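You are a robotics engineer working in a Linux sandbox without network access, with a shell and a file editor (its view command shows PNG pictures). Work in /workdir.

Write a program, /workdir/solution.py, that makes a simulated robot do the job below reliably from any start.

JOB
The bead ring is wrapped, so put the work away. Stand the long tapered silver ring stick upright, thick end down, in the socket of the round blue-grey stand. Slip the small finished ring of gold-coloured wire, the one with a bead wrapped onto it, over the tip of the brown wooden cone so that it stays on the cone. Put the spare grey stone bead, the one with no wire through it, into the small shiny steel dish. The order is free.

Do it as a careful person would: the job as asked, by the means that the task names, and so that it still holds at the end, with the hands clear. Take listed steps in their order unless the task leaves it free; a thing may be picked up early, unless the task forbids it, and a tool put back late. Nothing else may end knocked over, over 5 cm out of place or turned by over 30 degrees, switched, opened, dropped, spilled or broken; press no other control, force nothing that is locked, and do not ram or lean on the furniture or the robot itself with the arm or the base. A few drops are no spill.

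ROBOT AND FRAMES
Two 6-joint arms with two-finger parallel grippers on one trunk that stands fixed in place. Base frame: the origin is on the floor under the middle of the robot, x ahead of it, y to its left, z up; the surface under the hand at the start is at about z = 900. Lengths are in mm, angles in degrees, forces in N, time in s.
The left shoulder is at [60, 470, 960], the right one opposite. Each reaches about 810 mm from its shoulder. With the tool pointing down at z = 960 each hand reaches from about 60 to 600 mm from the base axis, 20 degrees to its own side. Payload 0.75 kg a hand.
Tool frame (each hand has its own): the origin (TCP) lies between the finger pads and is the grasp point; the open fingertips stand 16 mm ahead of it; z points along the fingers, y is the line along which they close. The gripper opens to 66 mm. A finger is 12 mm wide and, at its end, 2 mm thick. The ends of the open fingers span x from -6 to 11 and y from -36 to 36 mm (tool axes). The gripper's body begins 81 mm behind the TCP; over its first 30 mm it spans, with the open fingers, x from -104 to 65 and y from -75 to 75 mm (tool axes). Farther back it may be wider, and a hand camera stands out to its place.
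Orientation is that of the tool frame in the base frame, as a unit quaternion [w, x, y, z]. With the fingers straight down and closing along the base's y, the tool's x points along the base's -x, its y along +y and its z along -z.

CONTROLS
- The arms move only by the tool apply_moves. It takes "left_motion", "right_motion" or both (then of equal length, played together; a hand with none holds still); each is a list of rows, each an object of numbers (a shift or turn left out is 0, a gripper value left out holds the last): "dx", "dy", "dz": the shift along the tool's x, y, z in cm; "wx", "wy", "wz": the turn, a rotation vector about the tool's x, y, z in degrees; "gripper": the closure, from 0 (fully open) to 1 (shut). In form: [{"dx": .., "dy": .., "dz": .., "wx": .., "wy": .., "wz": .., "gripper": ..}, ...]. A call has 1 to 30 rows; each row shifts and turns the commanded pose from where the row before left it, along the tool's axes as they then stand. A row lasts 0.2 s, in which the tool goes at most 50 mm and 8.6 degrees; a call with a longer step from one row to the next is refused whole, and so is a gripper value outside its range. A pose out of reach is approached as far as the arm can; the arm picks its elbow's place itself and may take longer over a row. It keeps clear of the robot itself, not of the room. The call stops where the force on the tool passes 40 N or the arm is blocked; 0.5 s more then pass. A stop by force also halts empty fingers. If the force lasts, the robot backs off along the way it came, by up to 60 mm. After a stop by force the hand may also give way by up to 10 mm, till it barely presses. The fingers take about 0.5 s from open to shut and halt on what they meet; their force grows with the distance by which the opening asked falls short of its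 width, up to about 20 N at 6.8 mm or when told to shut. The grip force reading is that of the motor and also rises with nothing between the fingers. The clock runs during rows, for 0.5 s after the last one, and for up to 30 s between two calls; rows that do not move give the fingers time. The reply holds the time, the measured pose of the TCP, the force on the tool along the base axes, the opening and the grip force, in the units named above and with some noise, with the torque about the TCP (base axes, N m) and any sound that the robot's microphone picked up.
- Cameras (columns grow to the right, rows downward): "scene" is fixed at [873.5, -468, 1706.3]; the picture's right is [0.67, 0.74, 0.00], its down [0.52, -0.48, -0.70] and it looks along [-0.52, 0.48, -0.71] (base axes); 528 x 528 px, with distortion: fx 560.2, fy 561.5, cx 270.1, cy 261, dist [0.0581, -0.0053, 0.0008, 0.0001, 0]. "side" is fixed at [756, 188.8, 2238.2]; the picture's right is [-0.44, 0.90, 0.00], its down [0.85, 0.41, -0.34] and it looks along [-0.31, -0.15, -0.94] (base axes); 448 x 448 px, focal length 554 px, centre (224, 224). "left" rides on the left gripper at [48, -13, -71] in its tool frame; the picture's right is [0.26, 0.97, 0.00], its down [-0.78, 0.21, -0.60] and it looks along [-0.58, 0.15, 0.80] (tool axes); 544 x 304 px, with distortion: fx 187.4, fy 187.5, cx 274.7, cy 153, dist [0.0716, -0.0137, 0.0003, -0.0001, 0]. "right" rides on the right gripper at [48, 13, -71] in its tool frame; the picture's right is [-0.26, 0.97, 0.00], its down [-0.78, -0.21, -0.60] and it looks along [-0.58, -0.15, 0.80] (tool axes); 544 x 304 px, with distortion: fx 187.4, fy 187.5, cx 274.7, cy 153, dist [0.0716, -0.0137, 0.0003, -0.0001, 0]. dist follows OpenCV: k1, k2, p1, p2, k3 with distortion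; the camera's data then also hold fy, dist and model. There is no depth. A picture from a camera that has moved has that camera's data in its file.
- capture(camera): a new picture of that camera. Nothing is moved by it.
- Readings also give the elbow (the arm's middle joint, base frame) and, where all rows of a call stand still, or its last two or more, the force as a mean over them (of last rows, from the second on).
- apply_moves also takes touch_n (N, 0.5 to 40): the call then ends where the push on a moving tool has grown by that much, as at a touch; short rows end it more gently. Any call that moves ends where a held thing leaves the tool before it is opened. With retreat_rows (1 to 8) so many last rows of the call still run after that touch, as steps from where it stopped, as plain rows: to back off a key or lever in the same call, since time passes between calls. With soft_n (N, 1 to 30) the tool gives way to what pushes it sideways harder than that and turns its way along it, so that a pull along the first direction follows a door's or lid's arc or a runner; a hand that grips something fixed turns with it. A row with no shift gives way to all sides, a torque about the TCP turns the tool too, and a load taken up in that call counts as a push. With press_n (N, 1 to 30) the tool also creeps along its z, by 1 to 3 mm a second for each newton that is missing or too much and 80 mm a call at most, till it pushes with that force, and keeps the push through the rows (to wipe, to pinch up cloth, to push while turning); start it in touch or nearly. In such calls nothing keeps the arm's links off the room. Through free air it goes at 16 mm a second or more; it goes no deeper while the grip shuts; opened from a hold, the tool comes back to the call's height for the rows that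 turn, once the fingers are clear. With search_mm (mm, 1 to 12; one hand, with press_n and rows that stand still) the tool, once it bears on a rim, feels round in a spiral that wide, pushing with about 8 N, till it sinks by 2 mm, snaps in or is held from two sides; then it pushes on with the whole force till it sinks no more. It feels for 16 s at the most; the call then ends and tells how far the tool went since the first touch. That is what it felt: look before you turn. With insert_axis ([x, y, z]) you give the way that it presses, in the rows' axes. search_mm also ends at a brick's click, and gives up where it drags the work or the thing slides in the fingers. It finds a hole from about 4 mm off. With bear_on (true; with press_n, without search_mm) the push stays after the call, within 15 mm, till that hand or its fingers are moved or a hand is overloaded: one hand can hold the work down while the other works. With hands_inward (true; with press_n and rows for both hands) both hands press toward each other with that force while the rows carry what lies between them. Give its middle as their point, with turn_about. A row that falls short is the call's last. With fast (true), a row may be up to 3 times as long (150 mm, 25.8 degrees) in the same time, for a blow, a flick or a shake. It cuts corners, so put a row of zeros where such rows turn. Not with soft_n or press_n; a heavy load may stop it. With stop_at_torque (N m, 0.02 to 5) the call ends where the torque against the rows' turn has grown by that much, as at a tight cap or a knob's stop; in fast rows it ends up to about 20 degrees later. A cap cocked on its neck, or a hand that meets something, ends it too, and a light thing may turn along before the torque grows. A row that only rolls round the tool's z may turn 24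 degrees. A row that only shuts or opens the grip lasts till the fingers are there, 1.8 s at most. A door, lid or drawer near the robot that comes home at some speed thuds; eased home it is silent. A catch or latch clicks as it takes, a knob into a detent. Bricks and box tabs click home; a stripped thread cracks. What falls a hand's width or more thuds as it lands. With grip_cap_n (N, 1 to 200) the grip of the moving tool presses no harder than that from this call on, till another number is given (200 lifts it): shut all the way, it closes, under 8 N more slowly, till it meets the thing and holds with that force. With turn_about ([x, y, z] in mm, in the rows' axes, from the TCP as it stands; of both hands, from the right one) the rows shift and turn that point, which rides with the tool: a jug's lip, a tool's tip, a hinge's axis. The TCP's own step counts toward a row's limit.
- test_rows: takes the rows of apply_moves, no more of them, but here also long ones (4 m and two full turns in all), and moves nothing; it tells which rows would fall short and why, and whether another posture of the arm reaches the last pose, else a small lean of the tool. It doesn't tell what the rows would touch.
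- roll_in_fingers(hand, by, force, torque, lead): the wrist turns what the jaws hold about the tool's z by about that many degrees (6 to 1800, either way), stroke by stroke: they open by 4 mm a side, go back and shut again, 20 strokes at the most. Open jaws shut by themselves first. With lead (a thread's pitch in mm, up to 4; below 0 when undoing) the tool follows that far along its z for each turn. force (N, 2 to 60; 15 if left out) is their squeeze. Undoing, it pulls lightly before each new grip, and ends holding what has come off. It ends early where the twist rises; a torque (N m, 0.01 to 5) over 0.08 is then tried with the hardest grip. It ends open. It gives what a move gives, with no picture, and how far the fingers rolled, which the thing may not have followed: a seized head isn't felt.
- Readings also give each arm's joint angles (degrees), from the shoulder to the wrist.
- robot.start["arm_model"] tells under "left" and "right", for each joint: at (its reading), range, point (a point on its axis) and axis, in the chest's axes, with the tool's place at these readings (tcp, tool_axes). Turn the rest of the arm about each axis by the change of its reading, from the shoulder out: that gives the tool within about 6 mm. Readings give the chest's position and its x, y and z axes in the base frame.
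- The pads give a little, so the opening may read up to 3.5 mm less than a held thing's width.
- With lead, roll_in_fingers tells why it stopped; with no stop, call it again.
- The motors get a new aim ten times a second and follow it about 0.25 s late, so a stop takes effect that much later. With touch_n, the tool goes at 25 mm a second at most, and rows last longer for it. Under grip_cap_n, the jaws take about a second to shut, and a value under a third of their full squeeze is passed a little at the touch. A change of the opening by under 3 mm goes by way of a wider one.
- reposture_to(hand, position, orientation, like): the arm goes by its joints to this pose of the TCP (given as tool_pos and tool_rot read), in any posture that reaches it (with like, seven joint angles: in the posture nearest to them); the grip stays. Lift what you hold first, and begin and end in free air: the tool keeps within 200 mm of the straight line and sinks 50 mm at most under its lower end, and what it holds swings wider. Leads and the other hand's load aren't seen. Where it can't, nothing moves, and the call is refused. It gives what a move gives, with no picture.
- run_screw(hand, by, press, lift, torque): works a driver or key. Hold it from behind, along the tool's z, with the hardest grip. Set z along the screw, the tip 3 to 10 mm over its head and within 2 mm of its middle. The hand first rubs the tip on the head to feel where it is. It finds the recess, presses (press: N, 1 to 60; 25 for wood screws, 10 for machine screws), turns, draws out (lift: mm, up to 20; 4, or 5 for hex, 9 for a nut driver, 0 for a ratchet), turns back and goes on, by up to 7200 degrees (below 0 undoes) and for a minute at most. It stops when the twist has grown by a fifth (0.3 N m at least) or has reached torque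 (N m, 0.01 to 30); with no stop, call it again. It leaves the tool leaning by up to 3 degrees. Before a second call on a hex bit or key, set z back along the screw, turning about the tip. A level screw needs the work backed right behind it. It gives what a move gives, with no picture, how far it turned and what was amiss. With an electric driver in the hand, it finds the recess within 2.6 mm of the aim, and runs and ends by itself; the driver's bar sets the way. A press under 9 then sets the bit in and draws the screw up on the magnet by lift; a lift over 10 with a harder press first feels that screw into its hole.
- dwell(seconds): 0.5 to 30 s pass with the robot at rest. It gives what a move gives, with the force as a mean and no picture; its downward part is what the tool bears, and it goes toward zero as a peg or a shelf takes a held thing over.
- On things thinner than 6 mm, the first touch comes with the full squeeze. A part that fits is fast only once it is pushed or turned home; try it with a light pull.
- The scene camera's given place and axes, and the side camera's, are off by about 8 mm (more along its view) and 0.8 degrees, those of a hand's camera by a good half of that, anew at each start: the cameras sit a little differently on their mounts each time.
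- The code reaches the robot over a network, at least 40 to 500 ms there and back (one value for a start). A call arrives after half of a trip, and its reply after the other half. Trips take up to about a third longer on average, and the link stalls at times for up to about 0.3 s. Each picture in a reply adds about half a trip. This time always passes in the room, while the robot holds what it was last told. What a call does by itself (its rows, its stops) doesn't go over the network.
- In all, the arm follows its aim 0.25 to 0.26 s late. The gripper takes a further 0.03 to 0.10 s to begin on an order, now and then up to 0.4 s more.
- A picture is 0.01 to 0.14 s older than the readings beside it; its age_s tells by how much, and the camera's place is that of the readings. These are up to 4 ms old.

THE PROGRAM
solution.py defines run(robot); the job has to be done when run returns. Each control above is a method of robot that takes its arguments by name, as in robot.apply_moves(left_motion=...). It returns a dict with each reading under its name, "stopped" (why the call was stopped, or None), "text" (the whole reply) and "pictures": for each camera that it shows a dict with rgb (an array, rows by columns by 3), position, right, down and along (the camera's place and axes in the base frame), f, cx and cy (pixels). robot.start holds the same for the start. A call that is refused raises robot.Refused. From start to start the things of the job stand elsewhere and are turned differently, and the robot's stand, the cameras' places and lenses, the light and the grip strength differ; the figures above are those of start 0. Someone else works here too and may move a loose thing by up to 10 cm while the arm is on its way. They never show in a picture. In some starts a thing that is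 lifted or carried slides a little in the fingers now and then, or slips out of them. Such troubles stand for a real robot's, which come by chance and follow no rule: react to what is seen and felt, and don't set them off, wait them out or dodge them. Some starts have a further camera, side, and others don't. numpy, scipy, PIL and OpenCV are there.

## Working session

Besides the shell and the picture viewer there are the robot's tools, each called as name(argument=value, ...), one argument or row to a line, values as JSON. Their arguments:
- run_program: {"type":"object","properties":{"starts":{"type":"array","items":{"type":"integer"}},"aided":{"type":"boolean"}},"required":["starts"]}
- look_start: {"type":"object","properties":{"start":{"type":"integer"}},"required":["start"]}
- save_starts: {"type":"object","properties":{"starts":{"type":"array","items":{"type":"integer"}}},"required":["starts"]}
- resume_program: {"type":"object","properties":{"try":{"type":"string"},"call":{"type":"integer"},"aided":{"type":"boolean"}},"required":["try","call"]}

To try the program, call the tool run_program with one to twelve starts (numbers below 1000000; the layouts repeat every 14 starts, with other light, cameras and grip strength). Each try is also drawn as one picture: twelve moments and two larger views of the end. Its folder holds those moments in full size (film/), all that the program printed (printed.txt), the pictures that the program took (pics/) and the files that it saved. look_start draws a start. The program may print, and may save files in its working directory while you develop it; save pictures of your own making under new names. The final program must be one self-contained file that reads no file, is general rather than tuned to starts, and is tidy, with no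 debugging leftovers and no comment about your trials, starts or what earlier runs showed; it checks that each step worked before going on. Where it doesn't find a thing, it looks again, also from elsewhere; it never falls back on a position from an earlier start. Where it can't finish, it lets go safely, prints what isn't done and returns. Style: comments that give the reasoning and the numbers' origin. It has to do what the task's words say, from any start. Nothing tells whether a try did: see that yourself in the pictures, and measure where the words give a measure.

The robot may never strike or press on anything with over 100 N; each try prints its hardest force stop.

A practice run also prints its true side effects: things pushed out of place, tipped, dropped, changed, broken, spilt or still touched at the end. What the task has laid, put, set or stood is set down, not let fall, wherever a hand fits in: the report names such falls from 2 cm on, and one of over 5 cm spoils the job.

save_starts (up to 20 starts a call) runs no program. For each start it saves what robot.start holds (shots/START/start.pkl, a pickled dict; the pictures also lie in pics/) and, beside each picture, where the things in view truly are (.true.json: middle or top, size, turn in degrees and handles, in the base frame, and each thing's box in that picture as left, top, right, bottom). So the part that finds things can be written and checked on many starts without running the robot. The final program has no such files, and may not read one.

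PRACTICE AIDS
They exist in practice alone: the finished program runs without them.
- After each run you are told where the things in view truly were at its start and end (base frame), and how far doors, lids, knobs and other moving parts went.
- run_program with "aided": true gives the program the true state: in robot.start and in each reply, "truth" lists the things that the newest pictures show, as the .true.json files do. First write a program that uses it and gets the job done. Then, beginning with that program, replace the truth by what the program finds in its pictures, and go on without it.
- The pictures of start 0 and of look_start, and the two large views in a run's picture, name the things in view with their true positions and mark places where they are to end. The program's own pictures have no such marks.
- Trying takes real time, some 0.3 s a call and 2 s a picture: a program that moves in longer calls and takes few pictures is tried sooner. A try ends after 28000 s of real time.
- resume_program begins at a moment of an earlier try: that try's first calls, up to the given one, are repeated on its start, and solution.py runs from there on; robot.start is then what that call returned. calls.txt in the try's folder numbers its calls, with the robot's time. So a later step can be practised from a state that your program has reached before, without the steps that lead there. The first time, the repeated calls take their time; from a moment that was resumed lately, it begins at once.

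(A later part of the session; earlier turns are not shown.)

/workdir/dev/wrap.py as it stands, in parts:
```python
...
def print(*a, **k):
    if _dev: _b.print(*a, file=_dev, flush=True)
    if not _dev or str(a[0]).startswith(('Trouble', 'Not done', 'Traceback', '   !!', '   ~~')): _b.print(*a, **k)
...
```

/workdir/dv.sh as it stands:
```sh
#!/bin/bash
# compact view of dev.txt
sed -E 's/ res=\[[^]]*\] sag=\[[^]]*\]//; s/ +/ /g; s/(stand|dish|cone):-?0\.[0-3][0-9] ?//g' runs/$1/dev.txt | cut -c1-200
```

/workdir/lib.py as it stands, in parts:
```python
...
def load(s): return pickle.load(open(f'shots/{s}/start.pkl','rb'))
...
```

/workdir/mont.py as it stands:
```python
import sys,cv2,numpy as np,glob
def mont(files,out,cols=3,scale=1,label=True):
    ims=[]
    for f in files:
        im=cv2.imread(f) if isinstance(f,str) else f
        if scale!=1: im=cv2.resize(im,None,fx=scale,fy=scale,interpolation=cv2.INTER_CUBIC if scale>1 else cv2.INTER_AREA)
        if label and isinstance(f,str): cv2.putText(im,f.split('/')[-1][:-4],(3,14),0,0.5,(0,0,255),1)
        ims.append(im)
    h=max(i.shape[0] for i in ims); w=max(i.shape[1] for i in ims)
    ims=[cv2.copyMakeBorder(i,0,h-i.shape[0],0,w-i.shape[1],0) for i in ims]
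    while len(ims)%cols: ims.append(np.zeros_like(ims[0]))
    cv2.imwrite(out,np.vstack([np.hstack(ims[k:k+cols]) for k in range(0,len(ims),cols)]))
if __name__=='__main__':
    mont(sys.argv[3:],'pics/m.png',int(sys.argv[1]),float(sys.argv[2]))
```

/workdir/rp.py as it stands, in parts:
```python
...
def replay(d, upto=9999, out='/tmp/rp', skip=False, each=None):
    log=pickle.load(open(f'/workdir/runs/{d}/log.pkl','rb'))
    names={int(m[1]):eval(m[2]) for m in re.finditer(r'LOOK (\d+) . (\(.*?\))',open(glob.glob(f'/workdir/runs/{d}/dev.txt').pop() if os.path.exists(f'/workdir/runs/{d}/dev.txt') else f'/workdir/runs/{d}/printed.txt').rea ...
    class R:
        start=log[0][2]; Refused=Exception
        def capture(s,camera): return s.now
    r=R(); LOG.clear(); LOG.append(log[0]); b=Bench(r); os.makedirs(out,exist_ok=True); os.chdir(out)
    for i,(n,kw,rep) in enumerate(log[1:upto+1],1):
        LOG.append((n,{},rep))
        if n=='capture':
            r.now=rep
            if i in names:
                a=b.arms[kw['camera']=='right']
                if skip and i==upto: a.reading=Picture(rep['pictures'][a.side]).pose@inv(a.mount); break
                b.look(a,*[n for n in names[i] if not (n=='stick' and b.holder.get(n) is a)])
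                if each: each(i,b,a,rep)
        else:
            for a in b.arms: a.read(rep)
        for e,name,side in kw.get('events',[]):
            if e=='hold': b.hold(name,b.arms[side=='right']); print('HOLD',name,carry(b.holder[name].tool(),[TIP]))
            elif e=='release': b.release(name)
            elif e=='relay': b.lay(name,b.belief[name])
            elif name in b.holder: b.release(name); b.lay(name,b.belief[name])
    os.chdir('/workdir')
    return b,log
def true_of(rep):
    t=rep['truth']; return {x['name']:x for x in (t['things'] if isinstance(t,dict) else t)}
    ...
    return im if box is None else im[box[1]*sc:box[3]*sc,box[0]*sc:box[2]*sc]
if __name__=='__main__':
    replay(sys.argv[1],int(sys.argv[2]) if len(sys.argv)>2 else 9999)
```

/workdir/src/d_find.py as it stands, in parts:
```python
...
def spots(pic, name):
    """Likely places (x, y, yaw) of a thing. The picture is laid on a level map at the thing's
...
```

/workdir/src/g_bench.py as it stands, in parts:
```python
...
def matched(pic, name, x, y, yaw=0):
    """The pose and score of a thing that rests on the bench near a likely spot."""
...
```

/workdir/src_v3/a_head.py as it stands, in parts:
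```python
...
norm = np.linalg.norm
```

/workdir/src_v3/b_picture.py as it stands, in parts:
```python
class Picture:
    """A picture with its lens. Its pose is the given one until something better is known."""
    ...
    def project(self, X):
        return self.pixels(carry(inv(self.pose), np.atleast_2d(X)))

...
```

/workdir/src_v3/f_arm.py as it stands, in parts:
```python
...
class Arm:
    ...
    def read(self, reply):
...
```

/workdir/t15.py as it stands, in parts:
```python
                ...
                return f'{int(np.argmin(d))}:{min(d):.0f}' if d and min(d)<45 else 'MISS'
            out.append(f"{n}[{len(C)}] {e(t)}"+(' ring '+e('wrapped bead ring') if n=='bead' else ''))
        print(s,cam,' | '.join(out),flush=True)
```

```bash
cd /workdir; ./dv.sh 013_start16 | grep -n Trouble; ./dv.sh 013_start16 | sed -n 12,30p | cut -c1-150; echo; ./dv.sh 013_start17 | grep -n Trouble; ./dv.sh 013_start17 | sed -n 14,75p | grep -v park| cut -c1-150
```

```text
23:Trouble: the bead is not in the fingers
 11 r t=56 travel<inspect to=[ 412. -364. 1030.] err=[-0.1 0.9 1.5] f=[10. 4. 3.] gap=65.9
 LOOK 12 r ('dish',) ok 1.3s dish:0.90 stand:0.48 [m0 d0.5 n72 r0.25]
 13 r t=64 travel<inspect to=[ 469. -266. 1030.] err=[-0.3 -2. 2.6] f=[-16. -8. -9.] gap=65.9
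 LOOK 14 r ('bead',) ok 1.0s bead*:0.95 ring*:0.48 [m0 d0.1 n40 r0.14]
 15 r t=69 travel<approach to=[ 468. -272. 951.] err=[0.8 2.6 1.3] f=[-1. -0. -1.] gap=32.3
 LOOK 16 r ('bead',) ok 0.7s dish:0.52 [m24 d11.4 n34 r0.59] bead:0.93 [m4 d5.1 n40 r0.62]
 17 r t=72 line<grasp to=[ 463. -273. 932.] err=[ 0.4 0.5 -3. ] f=[ 6. 3. -1.] gap=32.3
 18 r t=75 line<grasp to=[ 463. -274. 913.] err=[ 0.6 -0.5 2.1] f=[ 0. -0. -1.] gap=32.3
 19 r t=77 grasp<take_bead to=[ 463. -274. 915.] err=[-0.2 -0.1 0.4] f=[-3. -2. -3.] gap=32.3
 LOOK 20 r ('bead',) ok 1.3s dish:0.54 [m17 d6.5 n33 r0.35] bead:0.86 [NO d0.0 n2 r1.08] [m0 d5.3 n40 r0.28]
 21 r GRIP (0, 6) gap=0.0 gf=6.4 tip=[ 464.4 -268.4 905.8]
Trouble: the bead is not in the fingers
 22 r t=83 recover<attempt to=[ 466. -270. 922.] err=[-0.1 -0.3 0.3] f=[ 0. -0. -2.] gap=0.0
 23 r t=86 line<recover to=[ 464. -272. 972.] err=[-1.5 -0.8 -2.9] f=[-2. 0. -4.] gap=0.0
 24 r t=90 travel<inspect to=[ 400. -373. 1030.] err=[-0.8 -0.9 2.5] f=[-3. -0. -3.] gap=66.0
 LOOK 25 r ('dish',) ok 0.6s dish:0.89 [m1 d3.2 n72 r0.27]
 FINDS [ 17.57 20.23 0. 0. 0. -18.35] 0.47
 26 r t=94 travel<park to=[ 299. -470. 1149.] err=[-2.6 -1.3 1.3] f=[-5. 2. -8.] gap=66.0
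 27 l t=100 travel<inspect to=[ 457. 131. 1030.] err=[-1.2 -3.6 -1.2] f=[ 6. -6. 5.] gap=65.9

29:Trouble: the right arm stopped: stopped in row 14 (right hand): the held thing left the tool; the commanded pose is now the measured one
212:Trouble: the ring does not stay in one place
 LOOK 10 r ('stick',) ok 5.2s lying_stick*:0.78 lying_stick*:0.77 lying_stick*:0.78 lying_stick*:0.47 lying_stick*:0.48 [m1 d4.2 n74 r0.74]
 11 r t=64 travel<inspect to=[ 446. -409. 1029.] err=[ 0.1 -1.1 -3.9] f=[ 2. 1. -1.] gap=65.7
 LOOK 12 r ('dish',) ok 1.5s dish:0.86 [m0 d1.1 n71 r0.32]
 13 r t=72 travel<inspect to=[ 363. -292. 1030.] err=[-0.9 -0.4 1.5] f=[ 3. 0. -3.] gap=65.7
 LOOK 14 r ('bead',) ok 3.6s dish:0.40 dish:0.40 bead*:0.94 bead*:0.41 ring*:0.47 [m0 d0.2 n40 r0.20]
 15 r t=80 travel<approach to=[ 393. -269. 951.] err=[-1. 1.1 0.5] f=[-4. -1. -3.] gap=32.2
 LOOK 16 r ('bead',) ok 1.7s bead:0.92 [m1 d2.5 n40 r0.24]
 17 r t=84 line<grasp to=[ 393. -271. 931.] err=[-0.4 0.6 2.1] f=[-4. -2. -2.] gap=32.2
 18 r t=88 line<grasp to=[ 393. -271. 913.] err=[0.3 1.4 4.6] f=[ 6. 2. 11.] gap=31.3
 19 r t=90 grasp<take_bead to=[ 394. -269. 917.] err=[-0.3 -0.1 0.1] f=[4. 2. 4.] gap=31.8
 LOOK 20 r ('bead',) ok 1.7s bead:0.76 [m0 d0.8 n40 r0.37]
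 21 r GRIP (0, 6) gap=11.0 gf=9.7 tip=[ 390.9 -268.5 900.6]
 22 r t=98 line<lift to=[ 394. -269. 942.] err=[-0.5 -0.1 -2.7] f=[5. 1. 0.] gap=11.0
 !! stopped stopped in row 14 (right hand): the held thing left the tool; the commanded pose is now the measured one
 23 r t=101 travel<approach to=[ 461. -395. 970.] err=[-0.5 -1.4 0.3] f=[-1. -0. -1.] gap=0.1
Trouble: the right arm stopped: stopped in row 14 (right hand): the held thing left the tool; the commanded pose is now the measured one
 24 r t=103 recover<attempt to=[ 460. -396. 970.] err=[ 0.2 -1.3 -0.1] f=[-1. 0. -3.] gap=0.1
 25 r t=106 line<recover to=[ 461. -397. 1020.] err=[ 0.5 -1.4 0.4] f=[7. 0. 2.] gap=0.1
 26 r t=108 travel<inspect to=[ 443. -398. 1030.] err=[-0.6 -0.3 -0. ] f=[-2. 0. -4.] gap=65.8
 LOOK 27 r ('dish',) ok 0.5s dish:0.89 [m0 d1.1 n72 r0.32]
 FINDS [-16.31 6.12 0. 0. 0. -18.53] 0.71
 29 l t=121 travel<inspect to=[ 669. 156. 1029.] err=[-2.9 -6.4 -0.3] f=[-6. 4. -2.] gap=66.0
 LOOK 30 l ('ring',) MISS 0.6s ring*:0.50
 32 r t=131 travel<inspect to=[ 367. -276. 1030.] err=[ 0.5 -1.2 -1.1] f=[5. 2. 3.] gap=65.8
 LOOK 33 r ('ring',) MISS 2.3s dish:0.54 [m2 d5.2 n50 r0.51] ring*:0.40
 37 l t=145 travel<inspect to=[ 408. 233. 1030.] err=[-1. -2.9 -0.3] f=[-4. 3. -5.] gap=66.0
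 LOOK 38 l ('ring',) MISS 1.4s cone:0.68 [m0 d1.9 n64 r0.25]
 39 l t=151 travel<inspect to=[ 410. 86. 1030.] err=[-1.8 -3.5 2. ] f=[ 13. -14. 10.] gap=66.0
 LOOK 40 l ('ring',) MISS 2.5s cone:0.80 [m1 d1.8 n68 r0.31]
 41 l t=158 travel<inspect to=[ 527. 236. 1031.] err=[ 0.3 -1.1 -8.3] f=[-10. 4. -9.] gap=66.0
 LOOK 42 l ('ring',) MISS 1.0s
 43 l t=162 travel<inspect to=[ 500. 115. 1031.] err=[ 0.1 -0.1 -3. ] f=[-3. 4. -7.] gap=66.0
 LOOK 44 l ('ring',) MISS 0.2s
 45 l t=167 travel<inspect to=[ 280. 236. 1030.] err=[0.4 1.1 6. ] f=[-1. 1. -4.] gap=66.0
 LOOK 46 l ('ring',) MISS 2.9s cone:0.86 [m0 d2.1 n85 r0.29]
 47 l t=174 travel<inspect to=[ 283. 87. 1030.] err=[-1.7 1.3 4.5] f=[-1. 4. -1.] gap=66.0
 LOOK 48 l ('ring',) MISS 1.9s stand:0.84 [m0 d2.0 n111 r0.22] cone:0.84 [m2 d2.7 n83 r0.27]
 49 l t=181 travel<inspect to=[ 406. 379. 1030.] err=[ 0.1 0.6 -3.7] f=[ 2. -0. -3.] gap=66.0
 LOOK 50 l ('ring',) MISS 1.7s cone:0.42 cone:0.42 
 51 l t=187 travel<inspect to=[ 535. 378. 1030.] err=[-0.2 -0.2 -1.8] f=[ 0. -1. 2.] gap=66.0
 LOOK 52 l ('ring',) MISS 0.2s
 54 r t=197 travel<inspect to=[ 410. -86. 1030.] err=[ 0.6 1.6 -5.8] f=[4. 5. 2.] gap=65.8
 LOOK 55 r ('ring',) MISS 1.8s stand:0.87 [m2 d3.3 n47 r0.63] 
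 57 l t=208 travel<inspect to=[ 276. 381. 1030.] err=[0.9 0.7 1.7] f=[ 0. -3. -2.] gap=66.0
 LOOK 58 l ('ring',) ok 1.6s ring*:0.71 [m0 d1.9 n53 r0.48]
 59 l t=214 travel<approach to=[274. 139. 951.] err=[-2.3 -3.1 1.1] f=[ 0. 0. -2.] gap=36.3
 LOOK 60 l ('ring',) ok 2.5s ring:0.64 [m1 d3.4 n50 r0.62]
 61 l t=220 line<grasp to=[275. 136. 930.] err=[-1.9 -2. 1. ] f=[ 1. -4. 1.] gap=36.3
 62 l t=222 line<settle to=[275. 135. 930.] err=[-1. -1. 0.] f=[ 2. -3. 0.] gap=36.3
 63 l t=225 line<grasp to=[275. 135. 912.] err=[-1.2 -0.1 4.7] f=[-4. 4. 5.] gap=35.6
 64 l t=227 grasp<take_ring to=[274. 135. 917.] err=[-0.4 0.4 -0.2] f=[ 2. -3. 2.] gap=35.9
 LOOK 65 l ('ring',) ok 3.1s ring:0.58 [m2 d1.2 n43 r0.63]
 66 l GRIP (0, 10) gap=19.8 gf=8.3 tip=[270.7 138.1 899.8]
 67 l t=235 line<lift to=[273. 136. 941.] err=[-0.6 1.3 -3.4] f=[-1. 1. -4.] gap=19.8
 LOOK 68 l ('ring',) ok 3.7s ring:0.71 [m1 d1.1 n46 r0.68]
 69 l t=244 travel<approach to=[ 435. 167. 1016.] err=[0.4 1. 0.1] f=[ 5. -4. 4.] gap=19.8
 LOOK 70 l ('cone',) ok 1.5s stand:0.51 [m0 d2.1 n32 r0.36] cone:0.59 [m1 d1.2 n45 r0.46] ring:0.72 [m1 d0.9 n44 r0.62]
```

```bash
cd /workdir; python3 mont.py 2 0.7 runs/013_start16/o014.jpg runs/013_start16/o016.jpg runs/013_start16/o020.jpg runs/013_start17/o048.jpg runs/013_start17/o046.jpg runs/013_start17/o058.jpg; ./dv.sh 013_start17 | sed -n 76,260p | grep -v "park\|travel<inspect"| cut -c1-150
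```

```text
 71 l t=248 line<put_ring to=[ 435. 167. 1000.] err=[ 0.5 0.3 -0.4] f=[-9. 8. -7.] gap=19.8
 LOOK 72 l ('cone',) ok 1.2s cone:0.58 [m0 d0.3 n53 r0.39] ring:0.70 [m1 d0.6 n44 r0.57]
 73 l t=253 line<put_ring to=[434. 167. 967.] err=[ 0.3 -0.4 0.4] f=[ 0. 0. -0.] gap=19.8
 LOOK 74 l ('cone',) ok 1.1s cone:0.61 [m0 d0.4 n56 r0.35] ring:0.49 [m0 d0.4 n31 r0.67]
 75 l GRIP (35.8,) gap=36.0 gf=0.0 tip=[432.5 168.8 950.4]
 76 l t=259 line<let_go to=[ 435. 167. 1012.] err=[-0.4 0.7 -4. ] f=[-9. 8. -8.] gap=36.0
 LOOK 78 l ('cone',) ok 1.5s cone:0.73 [m0 d0.3 n62 r0.28]
 FINDS [ 1.37 0.55 -4.93 0. 0. 143.81] 0.35
 LOOK 80 l ('cone',) ok 1.3s cone:0.73 [m0 d0.3 n61 r0.28]
 LOOK 82 l ('stand',) ok 0.6s stand:0.79 [m0 d1.3 n91 r0.24]
 LOOK 85 r ('stand',) ok 1.1s stand:0.73 [m1 d2.7 n81 r0.35] cone:0.91 [m1 d0.5 n86 r0.23]
 LOOK 87 r ('stick',) ok 0.8s lying_stick:0.82 [m1 d3.1 n68 r0.76]
 LOOK 89 r ('dish',) ok 0.4s dish:0.90 [m0 d0.9 n72 r0.32]
 LOOK 92 l ('ring',) MISS 2.3s cone:0.78 [m0 d0.1 n66 r0.22] ring:0.22
 LOOK 97 l ('ring',) MISS 1.1s ring:0.00 ring*:0.51
 LOOK 99 l ('ring',) MISS 1.2s cone:0.66 [m0 d0.4 n62 r0.29] ring:0.36
 LOOK 101 l ('ring',) MISS 2.6s cone:0.77 [m1 d1.1 n66 r0.37] ring:0.32
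 LOOK 103 l ('ring',) MISS 0.4s ring:0.00
 LOOK 105 l ('ring',) ok 1.5s cone:0.86 [m0 d1.1 n85 r0.26] ring:0.50 [m2 d43.5 n45 r0.51]
106 l t=350 travel<approach to=[473. 152. 953.] err=[-1.2 -0.5 1.9] f=[ 7. -5. 4.] gap=35.8
 LOOK 107 l ('ring',) MISS 0.4s ring:0.20
 LOOK 109 l ('ring',) MISS 2.7s stand:0.40 cone:0.69 [m0 d0.3 n54 r0.24] ring:-0.07
 LOOK 114 l ('ring',) MISS 1.1s ring:0.00 ring*:0.46
 LOOK 116 l ('ring',) MISS 1.1s cone:0.64 [m0 d0.5 n62 r0.31] ring:-0.11
 LOOK 118 l ('ring',) MISS 2.7s cone:0.76 [m0 d0.9 n60 r0.38] ring:-0.14
 LOOK 120 l ('ring',) MISS 0.7s ring:0.03
 LOOK 122 l ('ring',) MISS 0.2s ring:0.00
 LOOK 124 l ('ring',) ok 1.8s cone:0.86 [m0 d0.8 n85 r0.24] ring:0.49 [m1 d0.1 n45 r0.55]
125 l t=406 travel<approach to=[477. 150. 951.] err=[ 0. -1.6 3.6] f=[-8. 6. -3.] gap=66.1
 LOOK 126 l ('ring',) MISS 0.9s cone:0.72 [m0 d0.5 n25 r0.18] ring:-0.15
 LOOK 128 l ('ring',) MISS 1.3s cone:0.67 [m0 d0.2 n54 r0.26] ring:-0.09
 LOOK 133 l ('ring',) MISS 0.9s ring:0.00 ring*:0.42
 LOOK 135 l ('ring',) MISS 1.0s cone:0.66 [m0 d0.2 n62 r0.30] ring:-0.12
 LOOK 137 l ('ring',) MISS 2.7s cone:0.77 [m0 d1.1 n60 r0.34] ring:-0.14
 LOOK 139 l ('ring',) MISS 1.0s ring:0.03
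 LOOK 141 l ('ring',) MISS 0.3s ring:0.00
 LOOK 143 l ('ring',) ok 2.3s cone:0.87 [m0 d0.9 n85 r0.26] ring:0.49 [m1 d0.3 n46 r0.46]
144 l t=461 travel<approach to=[476. 150. 951.] err=[ 0.5 -1.3 2.8] f=[-2. 2. -1.] gap=66.1
 LOOK 145 l ('ring',) MISS 1.5s cone:0.73 [m0 d0.7 n25 r0.24] ring:-0.16
 LOOK 147 l ('ring',) MISS 1.4s cone:0.68 [m0 d0.5 n54 r0.26] ring:-0.11
 LOOK 152 l ('ring',) MISS 1.1s ring:0.00 ring*:0.48
 LOOK 154 l ('ring',) MISS 0.8s cone:0.64 [m0 d0.6 n62 r0.30] ring:-0.12
 LOOK 156 l ('ring',) MISS 2.8s cone:0.76 [m0 d1.1 n61 r0.31] ring:-0.15
 LOOK 158 l ('ring',) MISS 0.7s ring:0.03
 LOOK 160 l ('ring',) MISS 0.3s ring:0.00
 LOOK 162 l ('ring',) ok 1.7s cone:0.86 [m0 d0.7 n86 r0.26] ring:0.51 [m2 d0.4 n46 r0.46]
163 l t=515 travel<approach to=[473. 153. 953.] err=[-0.3 -1.6 5. ] f=[-3. 2. -0.] gap=66.1
 LOOK 164 l ('ring',) MISS 0.9s ring:0.16
 LOOK 166 l ('ring',) MISS 1.5s cone:0.67 [m0 d0.3 n54 r0.27] ring:-0.09
 LOOK 171 l ('ring',) MISS 1.1s ring:0.00 ring*:0.46
 LOOK 173 l ('ring',) MISS 1.5s cone:0.66 [m0 d0.3 n61 r0.30] ring:-0.18
 LOOK 175 l ('ring',) MISS 3.0s cone:0.77 [m0 d1.0 n59 r0.35] ring:-0.15
 LOOK 177 l ('ring',) MISS 0.9s ring:0.03
 LOOK 179 l ('ring',) MISS 0.2s ring:0.00
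 LOOK 181 l ('ring',) ok 1.7s cone:0.86 [m0 d0.7 n84 r0.28] ring:0.48 [m1 d0.4 n44 r0.54]
182 l t=571 travel<approach to=[476. 150. 951.] err=[-0.1 -2.6 2.9] f=[-2. 1. -1.] gap=66.1
 LOOK 183 l ('ring',) MISS 1.5s cone:0.73 [m0 d0.5 n25 r0.20] ring:-0.15
 LOOK 185 l ('ring',) MISS 1.5s cone:0.68 [m0 d0.5 n55 r0.32] ring:-0.09
 LOOK 190 l ('ring',) MISS 1.0s ring:0.00 ring*:0.45
 LOOK 192 l ('ring',) MISS 1.2s cone:0.62 [m0 d0.3 n63 r0.36] ring:-0.15
 LOOK 194 l ('ring',) MISS 2.5s cone:0.76 [m0 d0.8 n56 r0.33] ring:-0.13
 LOOK 196 l ('ring',) MISS 1.0s ring:-0.16
 LOOK 198 l ('ring',) MISS 0.2s ring:0.00
 LOOK 200 l ('ring',) ok 1.9s cone:0.86 [m0 d0.6 n86 r0.26] ring:0.51 [m0 d0.2 n47 r0.51]
201 l t=626 travel<approach to=[476. 150. 951.] err=[ 0.7 -3.1 3.9] f=[ 6. -4. 2.] gap=66.1
 LOOK 202 l ('ring',) MISS 1.1s cone:0.73 [m0 d0.6 n25 r0.21] ring:-0.14
 LOOK 204 l ('ring',) MISS 1.2s cone:0.67 [m0 d0.4 n55 r0.29] ring:-0.11
 LOOK 209 l ('ring',) MISS 0.8s ring:0.00 ring*:0.45
 LOOK 211 l ('ring',) MISS 0.8s cone:0.64 [m0 d0.4 n62 r0.38] ring:-0.12
 LOOK 213 l ('ring',) MISS 2.4s cone:0.76 [m0 d1.0 n61 r0.33] ring:-0.15
 LOOK 215 l ('ring',) MISS 0.8s ring:0.03
 LOOK 217 l ('ring',) MISS 0.3s ring:0.00
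 LOOK 219 l ('ring',) ok 1.7s stand:0.41 cone:0.87 [m0 d0.6 n85 r0.27] ring:0.48 [m0 d0.1 n37 r0.48]
Trouble: the ring does not stay in one place
220 l t=678 line<recover to=[ 278. 236. 1084.] err=[-1.2 1.6 1.9] f=[-3. 2. -6.] gap=66.1
 LOOK 222 l ('cone',) ok 1.2s cone:0.74 [m0 d0.3 n61 r0.25]
 FINDS [ 0.66 0.03 -3.29 0. 0. 141.51] 0.37
 LOOK 225 r ('stand',) ok 0.9s stand:0.77 [m1 d2.2 n77 r0.41] cone:0.92 [m0 d0.2 n86 r0.24]
 LOOK 227 r ('stick',) ok 0.5s lying_stick:0.85 [m1 d2.8 n75 r0.72]
228 r t=703 travel<approach to=[ 537. -210. 958.] err=[-1. 0.7 3.7] f=[-1. 0. 1.] gap=52.0
 LOOK 229 r ('stick',) ok 0.5s lying_stick:0.89 [m2 d2.8 n77 r0.74]
230 r t=707 line<grasp to=[ 537. -210. 937.] err=[ 0.4 -0.6 1.5] f=[-3. -1. 1.] gap=52.0
231 r t=710 line<grasp to=[ 537. -210. 923.] err=[-0.1 -0.8 -0. ] f=[-11. -5. -3.] gap=52.0
232 r t=712 grasp<draw_near to=[ 537. -211. 923.] err=[-0.1 -0.7 -0.1] f=[-15. -7. -4.] gap=52.0
 LOOK 233 r ('stick',) ok 0.3s lying_stick:0.91 [m3 d1.4 n83 r0.60]
234 r GRIP (0, 200) gap=25.0 gf=23.0 tip=[ 532.8 -211. 906.3]
235 r t=719 line<draw_near to=[ 536. -211. 931.] err=[-0.3 -0.9 -1.5] f=[12. 6. 3.] gap=25.0
236 r t=723 line<draw_near to=[ 432. -214. 930.] err=[-0.9 0.4 -7.6] f=[13. 8. -1.] gap=25.0
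237 r t=725 line<draw_near to=[ 431. -214. 923.] err=[-0.3 -1.1 -0.6] f=[ 3. 2. -3.] gap=25.0
238 r GRIP (53.0,) gap=53.1 gf=0.1 tip=[ 427.5 -215.3 906.2]
239 r t=729 line<let_go to=[ 431. -215. 958.] err=[ 0.2 -0.2 -0.3] f=[ 2. 1. -2.] gap=53.1
 LOOK 240 r ('stick',) ok 2.2s lying_stick:0.88 [m1 d1.7 n78 r0.72]
241 r t=735 travel<approach to=[ 505. -213. 955.] err=[1. 0.7 4.3] f=[6. 4. 3.] gap=49.8
 LOOK 242 r ('stick',) ok 0.6s lying_stick:0.59 [m2 d2.9 n51 r0.67]
243 r t=738 line<grasp to=[ 504. -213. 935.] err=[-1.7 -0.2 -2.6] f=[-10. -4. -5.] gap=49.8
244 r t=741 line<settle to=[ 504. -213. 935.] err=[ 0.1 -0.2 2.2] f=[5. 3. 0.] gap=49.8
245 r t=744 line<grasp to=[ 504. -213. 921.] err=[ 0.9 -0.2 3.4] f=[-10. -6. -4.] gap=49.8
246 r t=746 grasp<take_stick to=[ 505. -213. 924.] err=[ 0.4 -0.2 0. ] f=[3. 2. 1.] gap=49.8
 LOOK 247 r ('stick',) ok 0.3s lying_stick:0.57 [m1 d1.4 n53 r0.63]
248 r GRIP (0, 200) gap=21.9 gf=22.2 tip=[ 502.2 -213.1 909.2]
249 r t=752 line<lift to=[ 505. -213. 975.] err=[ 0.5 -0.4 -9.5] f=[19. 9. 2.] gap=21.9
251 r t=762 travel<put_stick to=[ 370. -101. 1103.] err=[-1. -1.6 0.9] f=[ 4. 6. -1.] gap=21.9
252 l t=767 travel<watch to=[ 378. 30. 1050.] err=[-0.3 -3.1 -1.9] f=[-0. -1. 0.] gap=66.1
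 LOOK 253 l ('stand', 'stick') ok 1.0s stand:0.80 [m0 d1.4 n109 r0.22] raised_stick:0.81 [m5 d5.8 n93 r0.67]
 OFFSET [-6.12 -1.43 31.22] axis [11.35 -8.39 55.53] held [ 6.6 0.45 13.3 179.7 -2.03 -180.62] stand [357.07 -72.38 900.03]
254 l t=774 travel<watch to=[ 299. 16. 1050.] err=[-1.2 -1.3 -4.9] f=[ 3. -5. -2.] gap=66.1
 LOOK 255 l ('stand', 'stick') ok 1.1s stand:0.84 [m0 d0.4 n109 r0.22] raised_stick:0.81 [m5 d1.4 n111 r0.48]
 OFFSET [-6.82 -4.56 30.99] axis [11.56 -7.04 55.68] held [ 6.77 0.44 13.08 179.7 -3.29 -181. ] stand [357.1 -72.08 900.05]
256 r t=778 line<put_stick to=[ 373. -100. 1084.] err=[ 0.3 -1.4 0.6] f=[ 1. -0. -4.] gap=21.9
257 r t=780 line<settle to=[ 372. -100. 1083.] err=[ 0.9 -0.9 -1.2] f=[ 3. 4. -4.] gap=21.9
258 r t=783 line<settle to=[ 372. -100. 1083.] err=[ 0.5 -0.7 0.6] f=[ 3. 0. -0.] gap=21.9
 LOOK 259 l ('stand', 'stick') ok 1.1s stand:0.81 [m0 d0.2 n106 r0.30] raised_stick:0.82 [m0 d0.5 n119 r0.41]
 OFFSET [-3.09 1.86 12.81] axis [12.79 -9.86 54.98] held [ 6.66 0.44 12.89 179.7 -3.24 -181. ] stand [357.17 -72.1 900.05]
260 r t=787 line<put_stick to=[ 373. -100. 1075.] err=[-1.7 -0. 0.4] f=[-3. 0. -6.] gap=21.9
261 r t=789 line<settle to=[ 373. -100. 1075.] err=[ 0.7 -0.4 -1.5] f=[ 3. 0. -6.] gap=21.9
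 LOOK 262 l ('stand', 'stick') ok 1.1s stand:0.71 [m0 d0.1 n96 r0.29] raised_stick:0.81 [m0 d0.5 n129 r0.39]
 OFFSET [-2.63 1.98 2.57] axis [12.73 -9.6 55.04] held [ 6.68 0.46 12.77 179.7 -3.19 -181. ] stand [357.19 -72.08 900.05]
263 r t=793 line<push to=[ 373. -100. 1068.] err=[-0.3 0.1 2.5] f=[-3. -1. -3.] gap=21.9
```

View /workdir/pics/m.png

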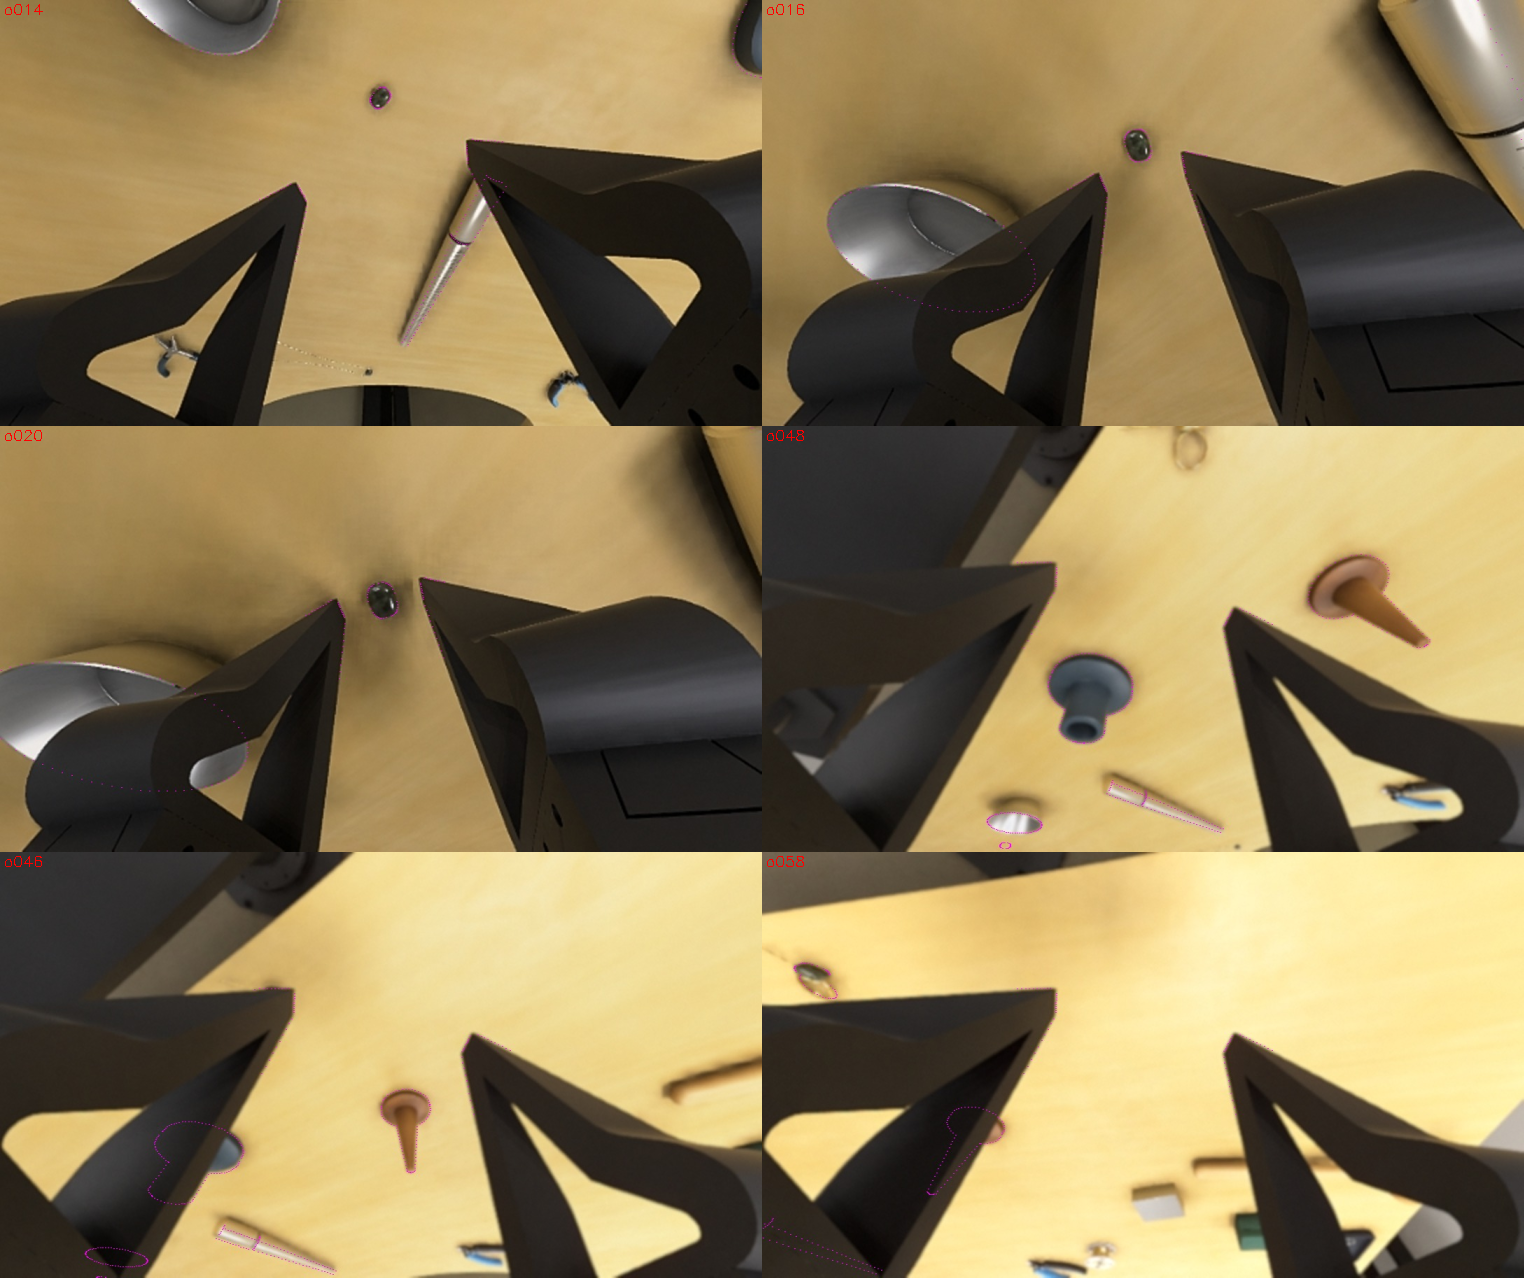

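```bash
cd /workdir; cat > t21.py <<'E'
exec(open('rp.py').read().split("if __name__")[0])
search=_search
ims=[]
for d in sorted(glob.glob('runs/01[0-3]_start*')):
    if not os.path.exists(d+'/log.pkl'): continue
    L=pickle.load(open(d+'/log.pkl','rb')); st=L[0][2]; tr=true_of(st)
    if 'wrapped bead ring' not in tr: print(d,'hidden'); continue
    X=np.array(tr['wrapped bead ring']['centre']); res=[]
    for cam in ('scene','side'):
        if cam not in st['pictures']: continue
        pic=Picture(st['pictures'][cam]); S=spots(pic,'bead')
        dd=[norm(s[:2]-X[:2]) for s in S]
        i=int(np.argmin(dd)) if dd else -1
        sc=matched(pic,'bead',*S[i])[1] if dd and dd[i]<45 else -1
        res.append(f'{cam}: n={len(S)} i={i} d={dd[i] if dd else -1:.0f} sc={sc:.2f}')
        if sc<0.56:
            u=pic.project(X)[0].astype(int); im=cv2.resize(np.ascontiguousarray(st['pictures'][cam]['rgb'][u[1]-30:u[1]+30,u[0]-30:u[0]+30,::-1]),None,fx=5,fy=5,interpolation=cv2.INTER_CUBIC); cv2.putText(im,d[5:]+cam,(3,14),0,0.5,(0,0,255),1); ims.append(im)
    print(d[5:],X[:2],*res)
mont(ims,'pics/m.png',5)
E
timeout 500 python3 t21.py | head -50
```

```text
010_start0 [317. 301.] scene: n=6 i=1 d=12 sc=0.90 side: n=6 i=2 d=13 sc=0.84
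010_start1 [369.  69.] scene: n=6 i=3 d=29 sc=0.52 side: n=6 i=0 d=165 sc=-1.00
011_start10 [245. 267.] scene: n=4 i=2 d=7 sc=0.60 side: n=6 i=5 d=35 sc=0.32
011_start11 [262. 201.] scene: n=6 i=1 d=28 sc=0.75 side: n=6 i=4 d=55 sc=-1.00
011_start12 [300. 126.] scene: n=6 i=2 d=18 sc=0.49 side: n=6 i=1 d=135 sc=-1.00
011_start13 [282.  14.] scene: n=6 i=3 d=6 sc=0.42 side: n=6 i=4 d=25 sc=0.58
011_start2 [304.  69.] scene: n=6 i=0 d=79 sc=-1.00 side: n=6 i=5 d=17 sc=0.58
011_start3 [273. 142.] scene: n=6 i=4 d=14 sc=0.29 side: n=6 i=4 d=133 sc=-1.00
011_start4 [369. 254.] scene: n=6 i=1 d=34 sc=0.95 side: n=6 i=4 d=18 sc=0.88
011_start5 [301. 119.] scene: n=6 i=4 d=30 sc=0.57 side: n=6 i=3 d=127 sc=-1.00
011_start6 [386. 133.] scene: n=6 i=4 d=11 sc=0.53 side: n=6 i=5 d=16 sc=0.75
011_start7 [315. 105.] scene: n=6 i=3 d=5 sc=0.40 side: n=6 i=3 d=10 sc=0.74
011_start8 [268.  71.] scene: n=6 i=3 d=29 sc=0.15 side: n=6 i=4 d=9 sc=0.56
011_start9 [339. 165.] scene: n=6 i=3 d=16 sc=0.74 side: n=6 i=4 d=151 sc=-1.00
012_start10 [245. 267.] scene: n=4 i=2 d=7 sc=0.60 side: n=6 i=5 d=35 sc=0.32
012_start11 [262. 201.] scene: n=6 i=1 d=28 sc=0.75 side: n=6 i=4 d=55 sc=-1.00
012_start12 [300. 126.] scene: n=6 i=2 d=18 sc=0.49 side: n=6 i=1 d=135 sc=-1.00
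012_start2 [304.  69.] scene: n=6 i=0 d=79 sc=-1.00 side: n=6 i=5 d=17 sc=0.58
012_start5 [301. 119.] scene: n=6 i=4 d=30 sc=0.57 side: n=6 i=3 d=127 sc=-1.00
012_start7 [315. 105.] scene: n=6 i=3 d=5 sc=0.40 side: n=6 i=3 d=10 sc=0.74
013_start11 [262. 201.] scene: n=6 i=1 d=28 sc=0.75 side: n=6 i=4 d=55 sc=-1.00
013_start14 [317. 301.] scene: n=6 i=2 d=17 sc=0.93 side: n=6 i=4 d=4 sc=0.87
013_start15 [369.  69.] scene: n=6 i=5 d=19 sc=0.54 side: n=6 i=4 d=11 sc=0.65
013_start16 [304.  69.] scene: n=6 i=1 d=32 sc=0.93 side: n=6 i=4 d=18 sc=0.91
013_start17 [273. 142.] scene: n=6 i=3 d=34 sc=0.38 side: n=6 i=0 d=220 sc=-1.00
013_start18 [369. 254.] scene: n=6 i=1 d=10 sc=0.91 side: n=6 i=2 d=7 sc=0.86
013_start19 [301. 119.] scene: n=6 i=5 d=14 sc=0.61 side: n=6 i=2 d=18 sc=0.73
013_start20 [386. 133.] scene: n=6 i=3 d=6 sc=0.45 side: n=6 i=5 d=15 sc=0.73
013_start21 [315. 105.] scene: n=6 i=3 d=13 sc=0.66 side: n=6 i=0 d=120 sc=-1.00
013_start23 [339. 165.] scene: n=6 i=2 d=1 sc=0.71 side: n=6 i=2 d=154 sc=-1.00
013_start24 [245. 267.] scene: n=6 i=2 d=8 sc=0.65 side: n=6 i=5 d=21 sc=0.51
```

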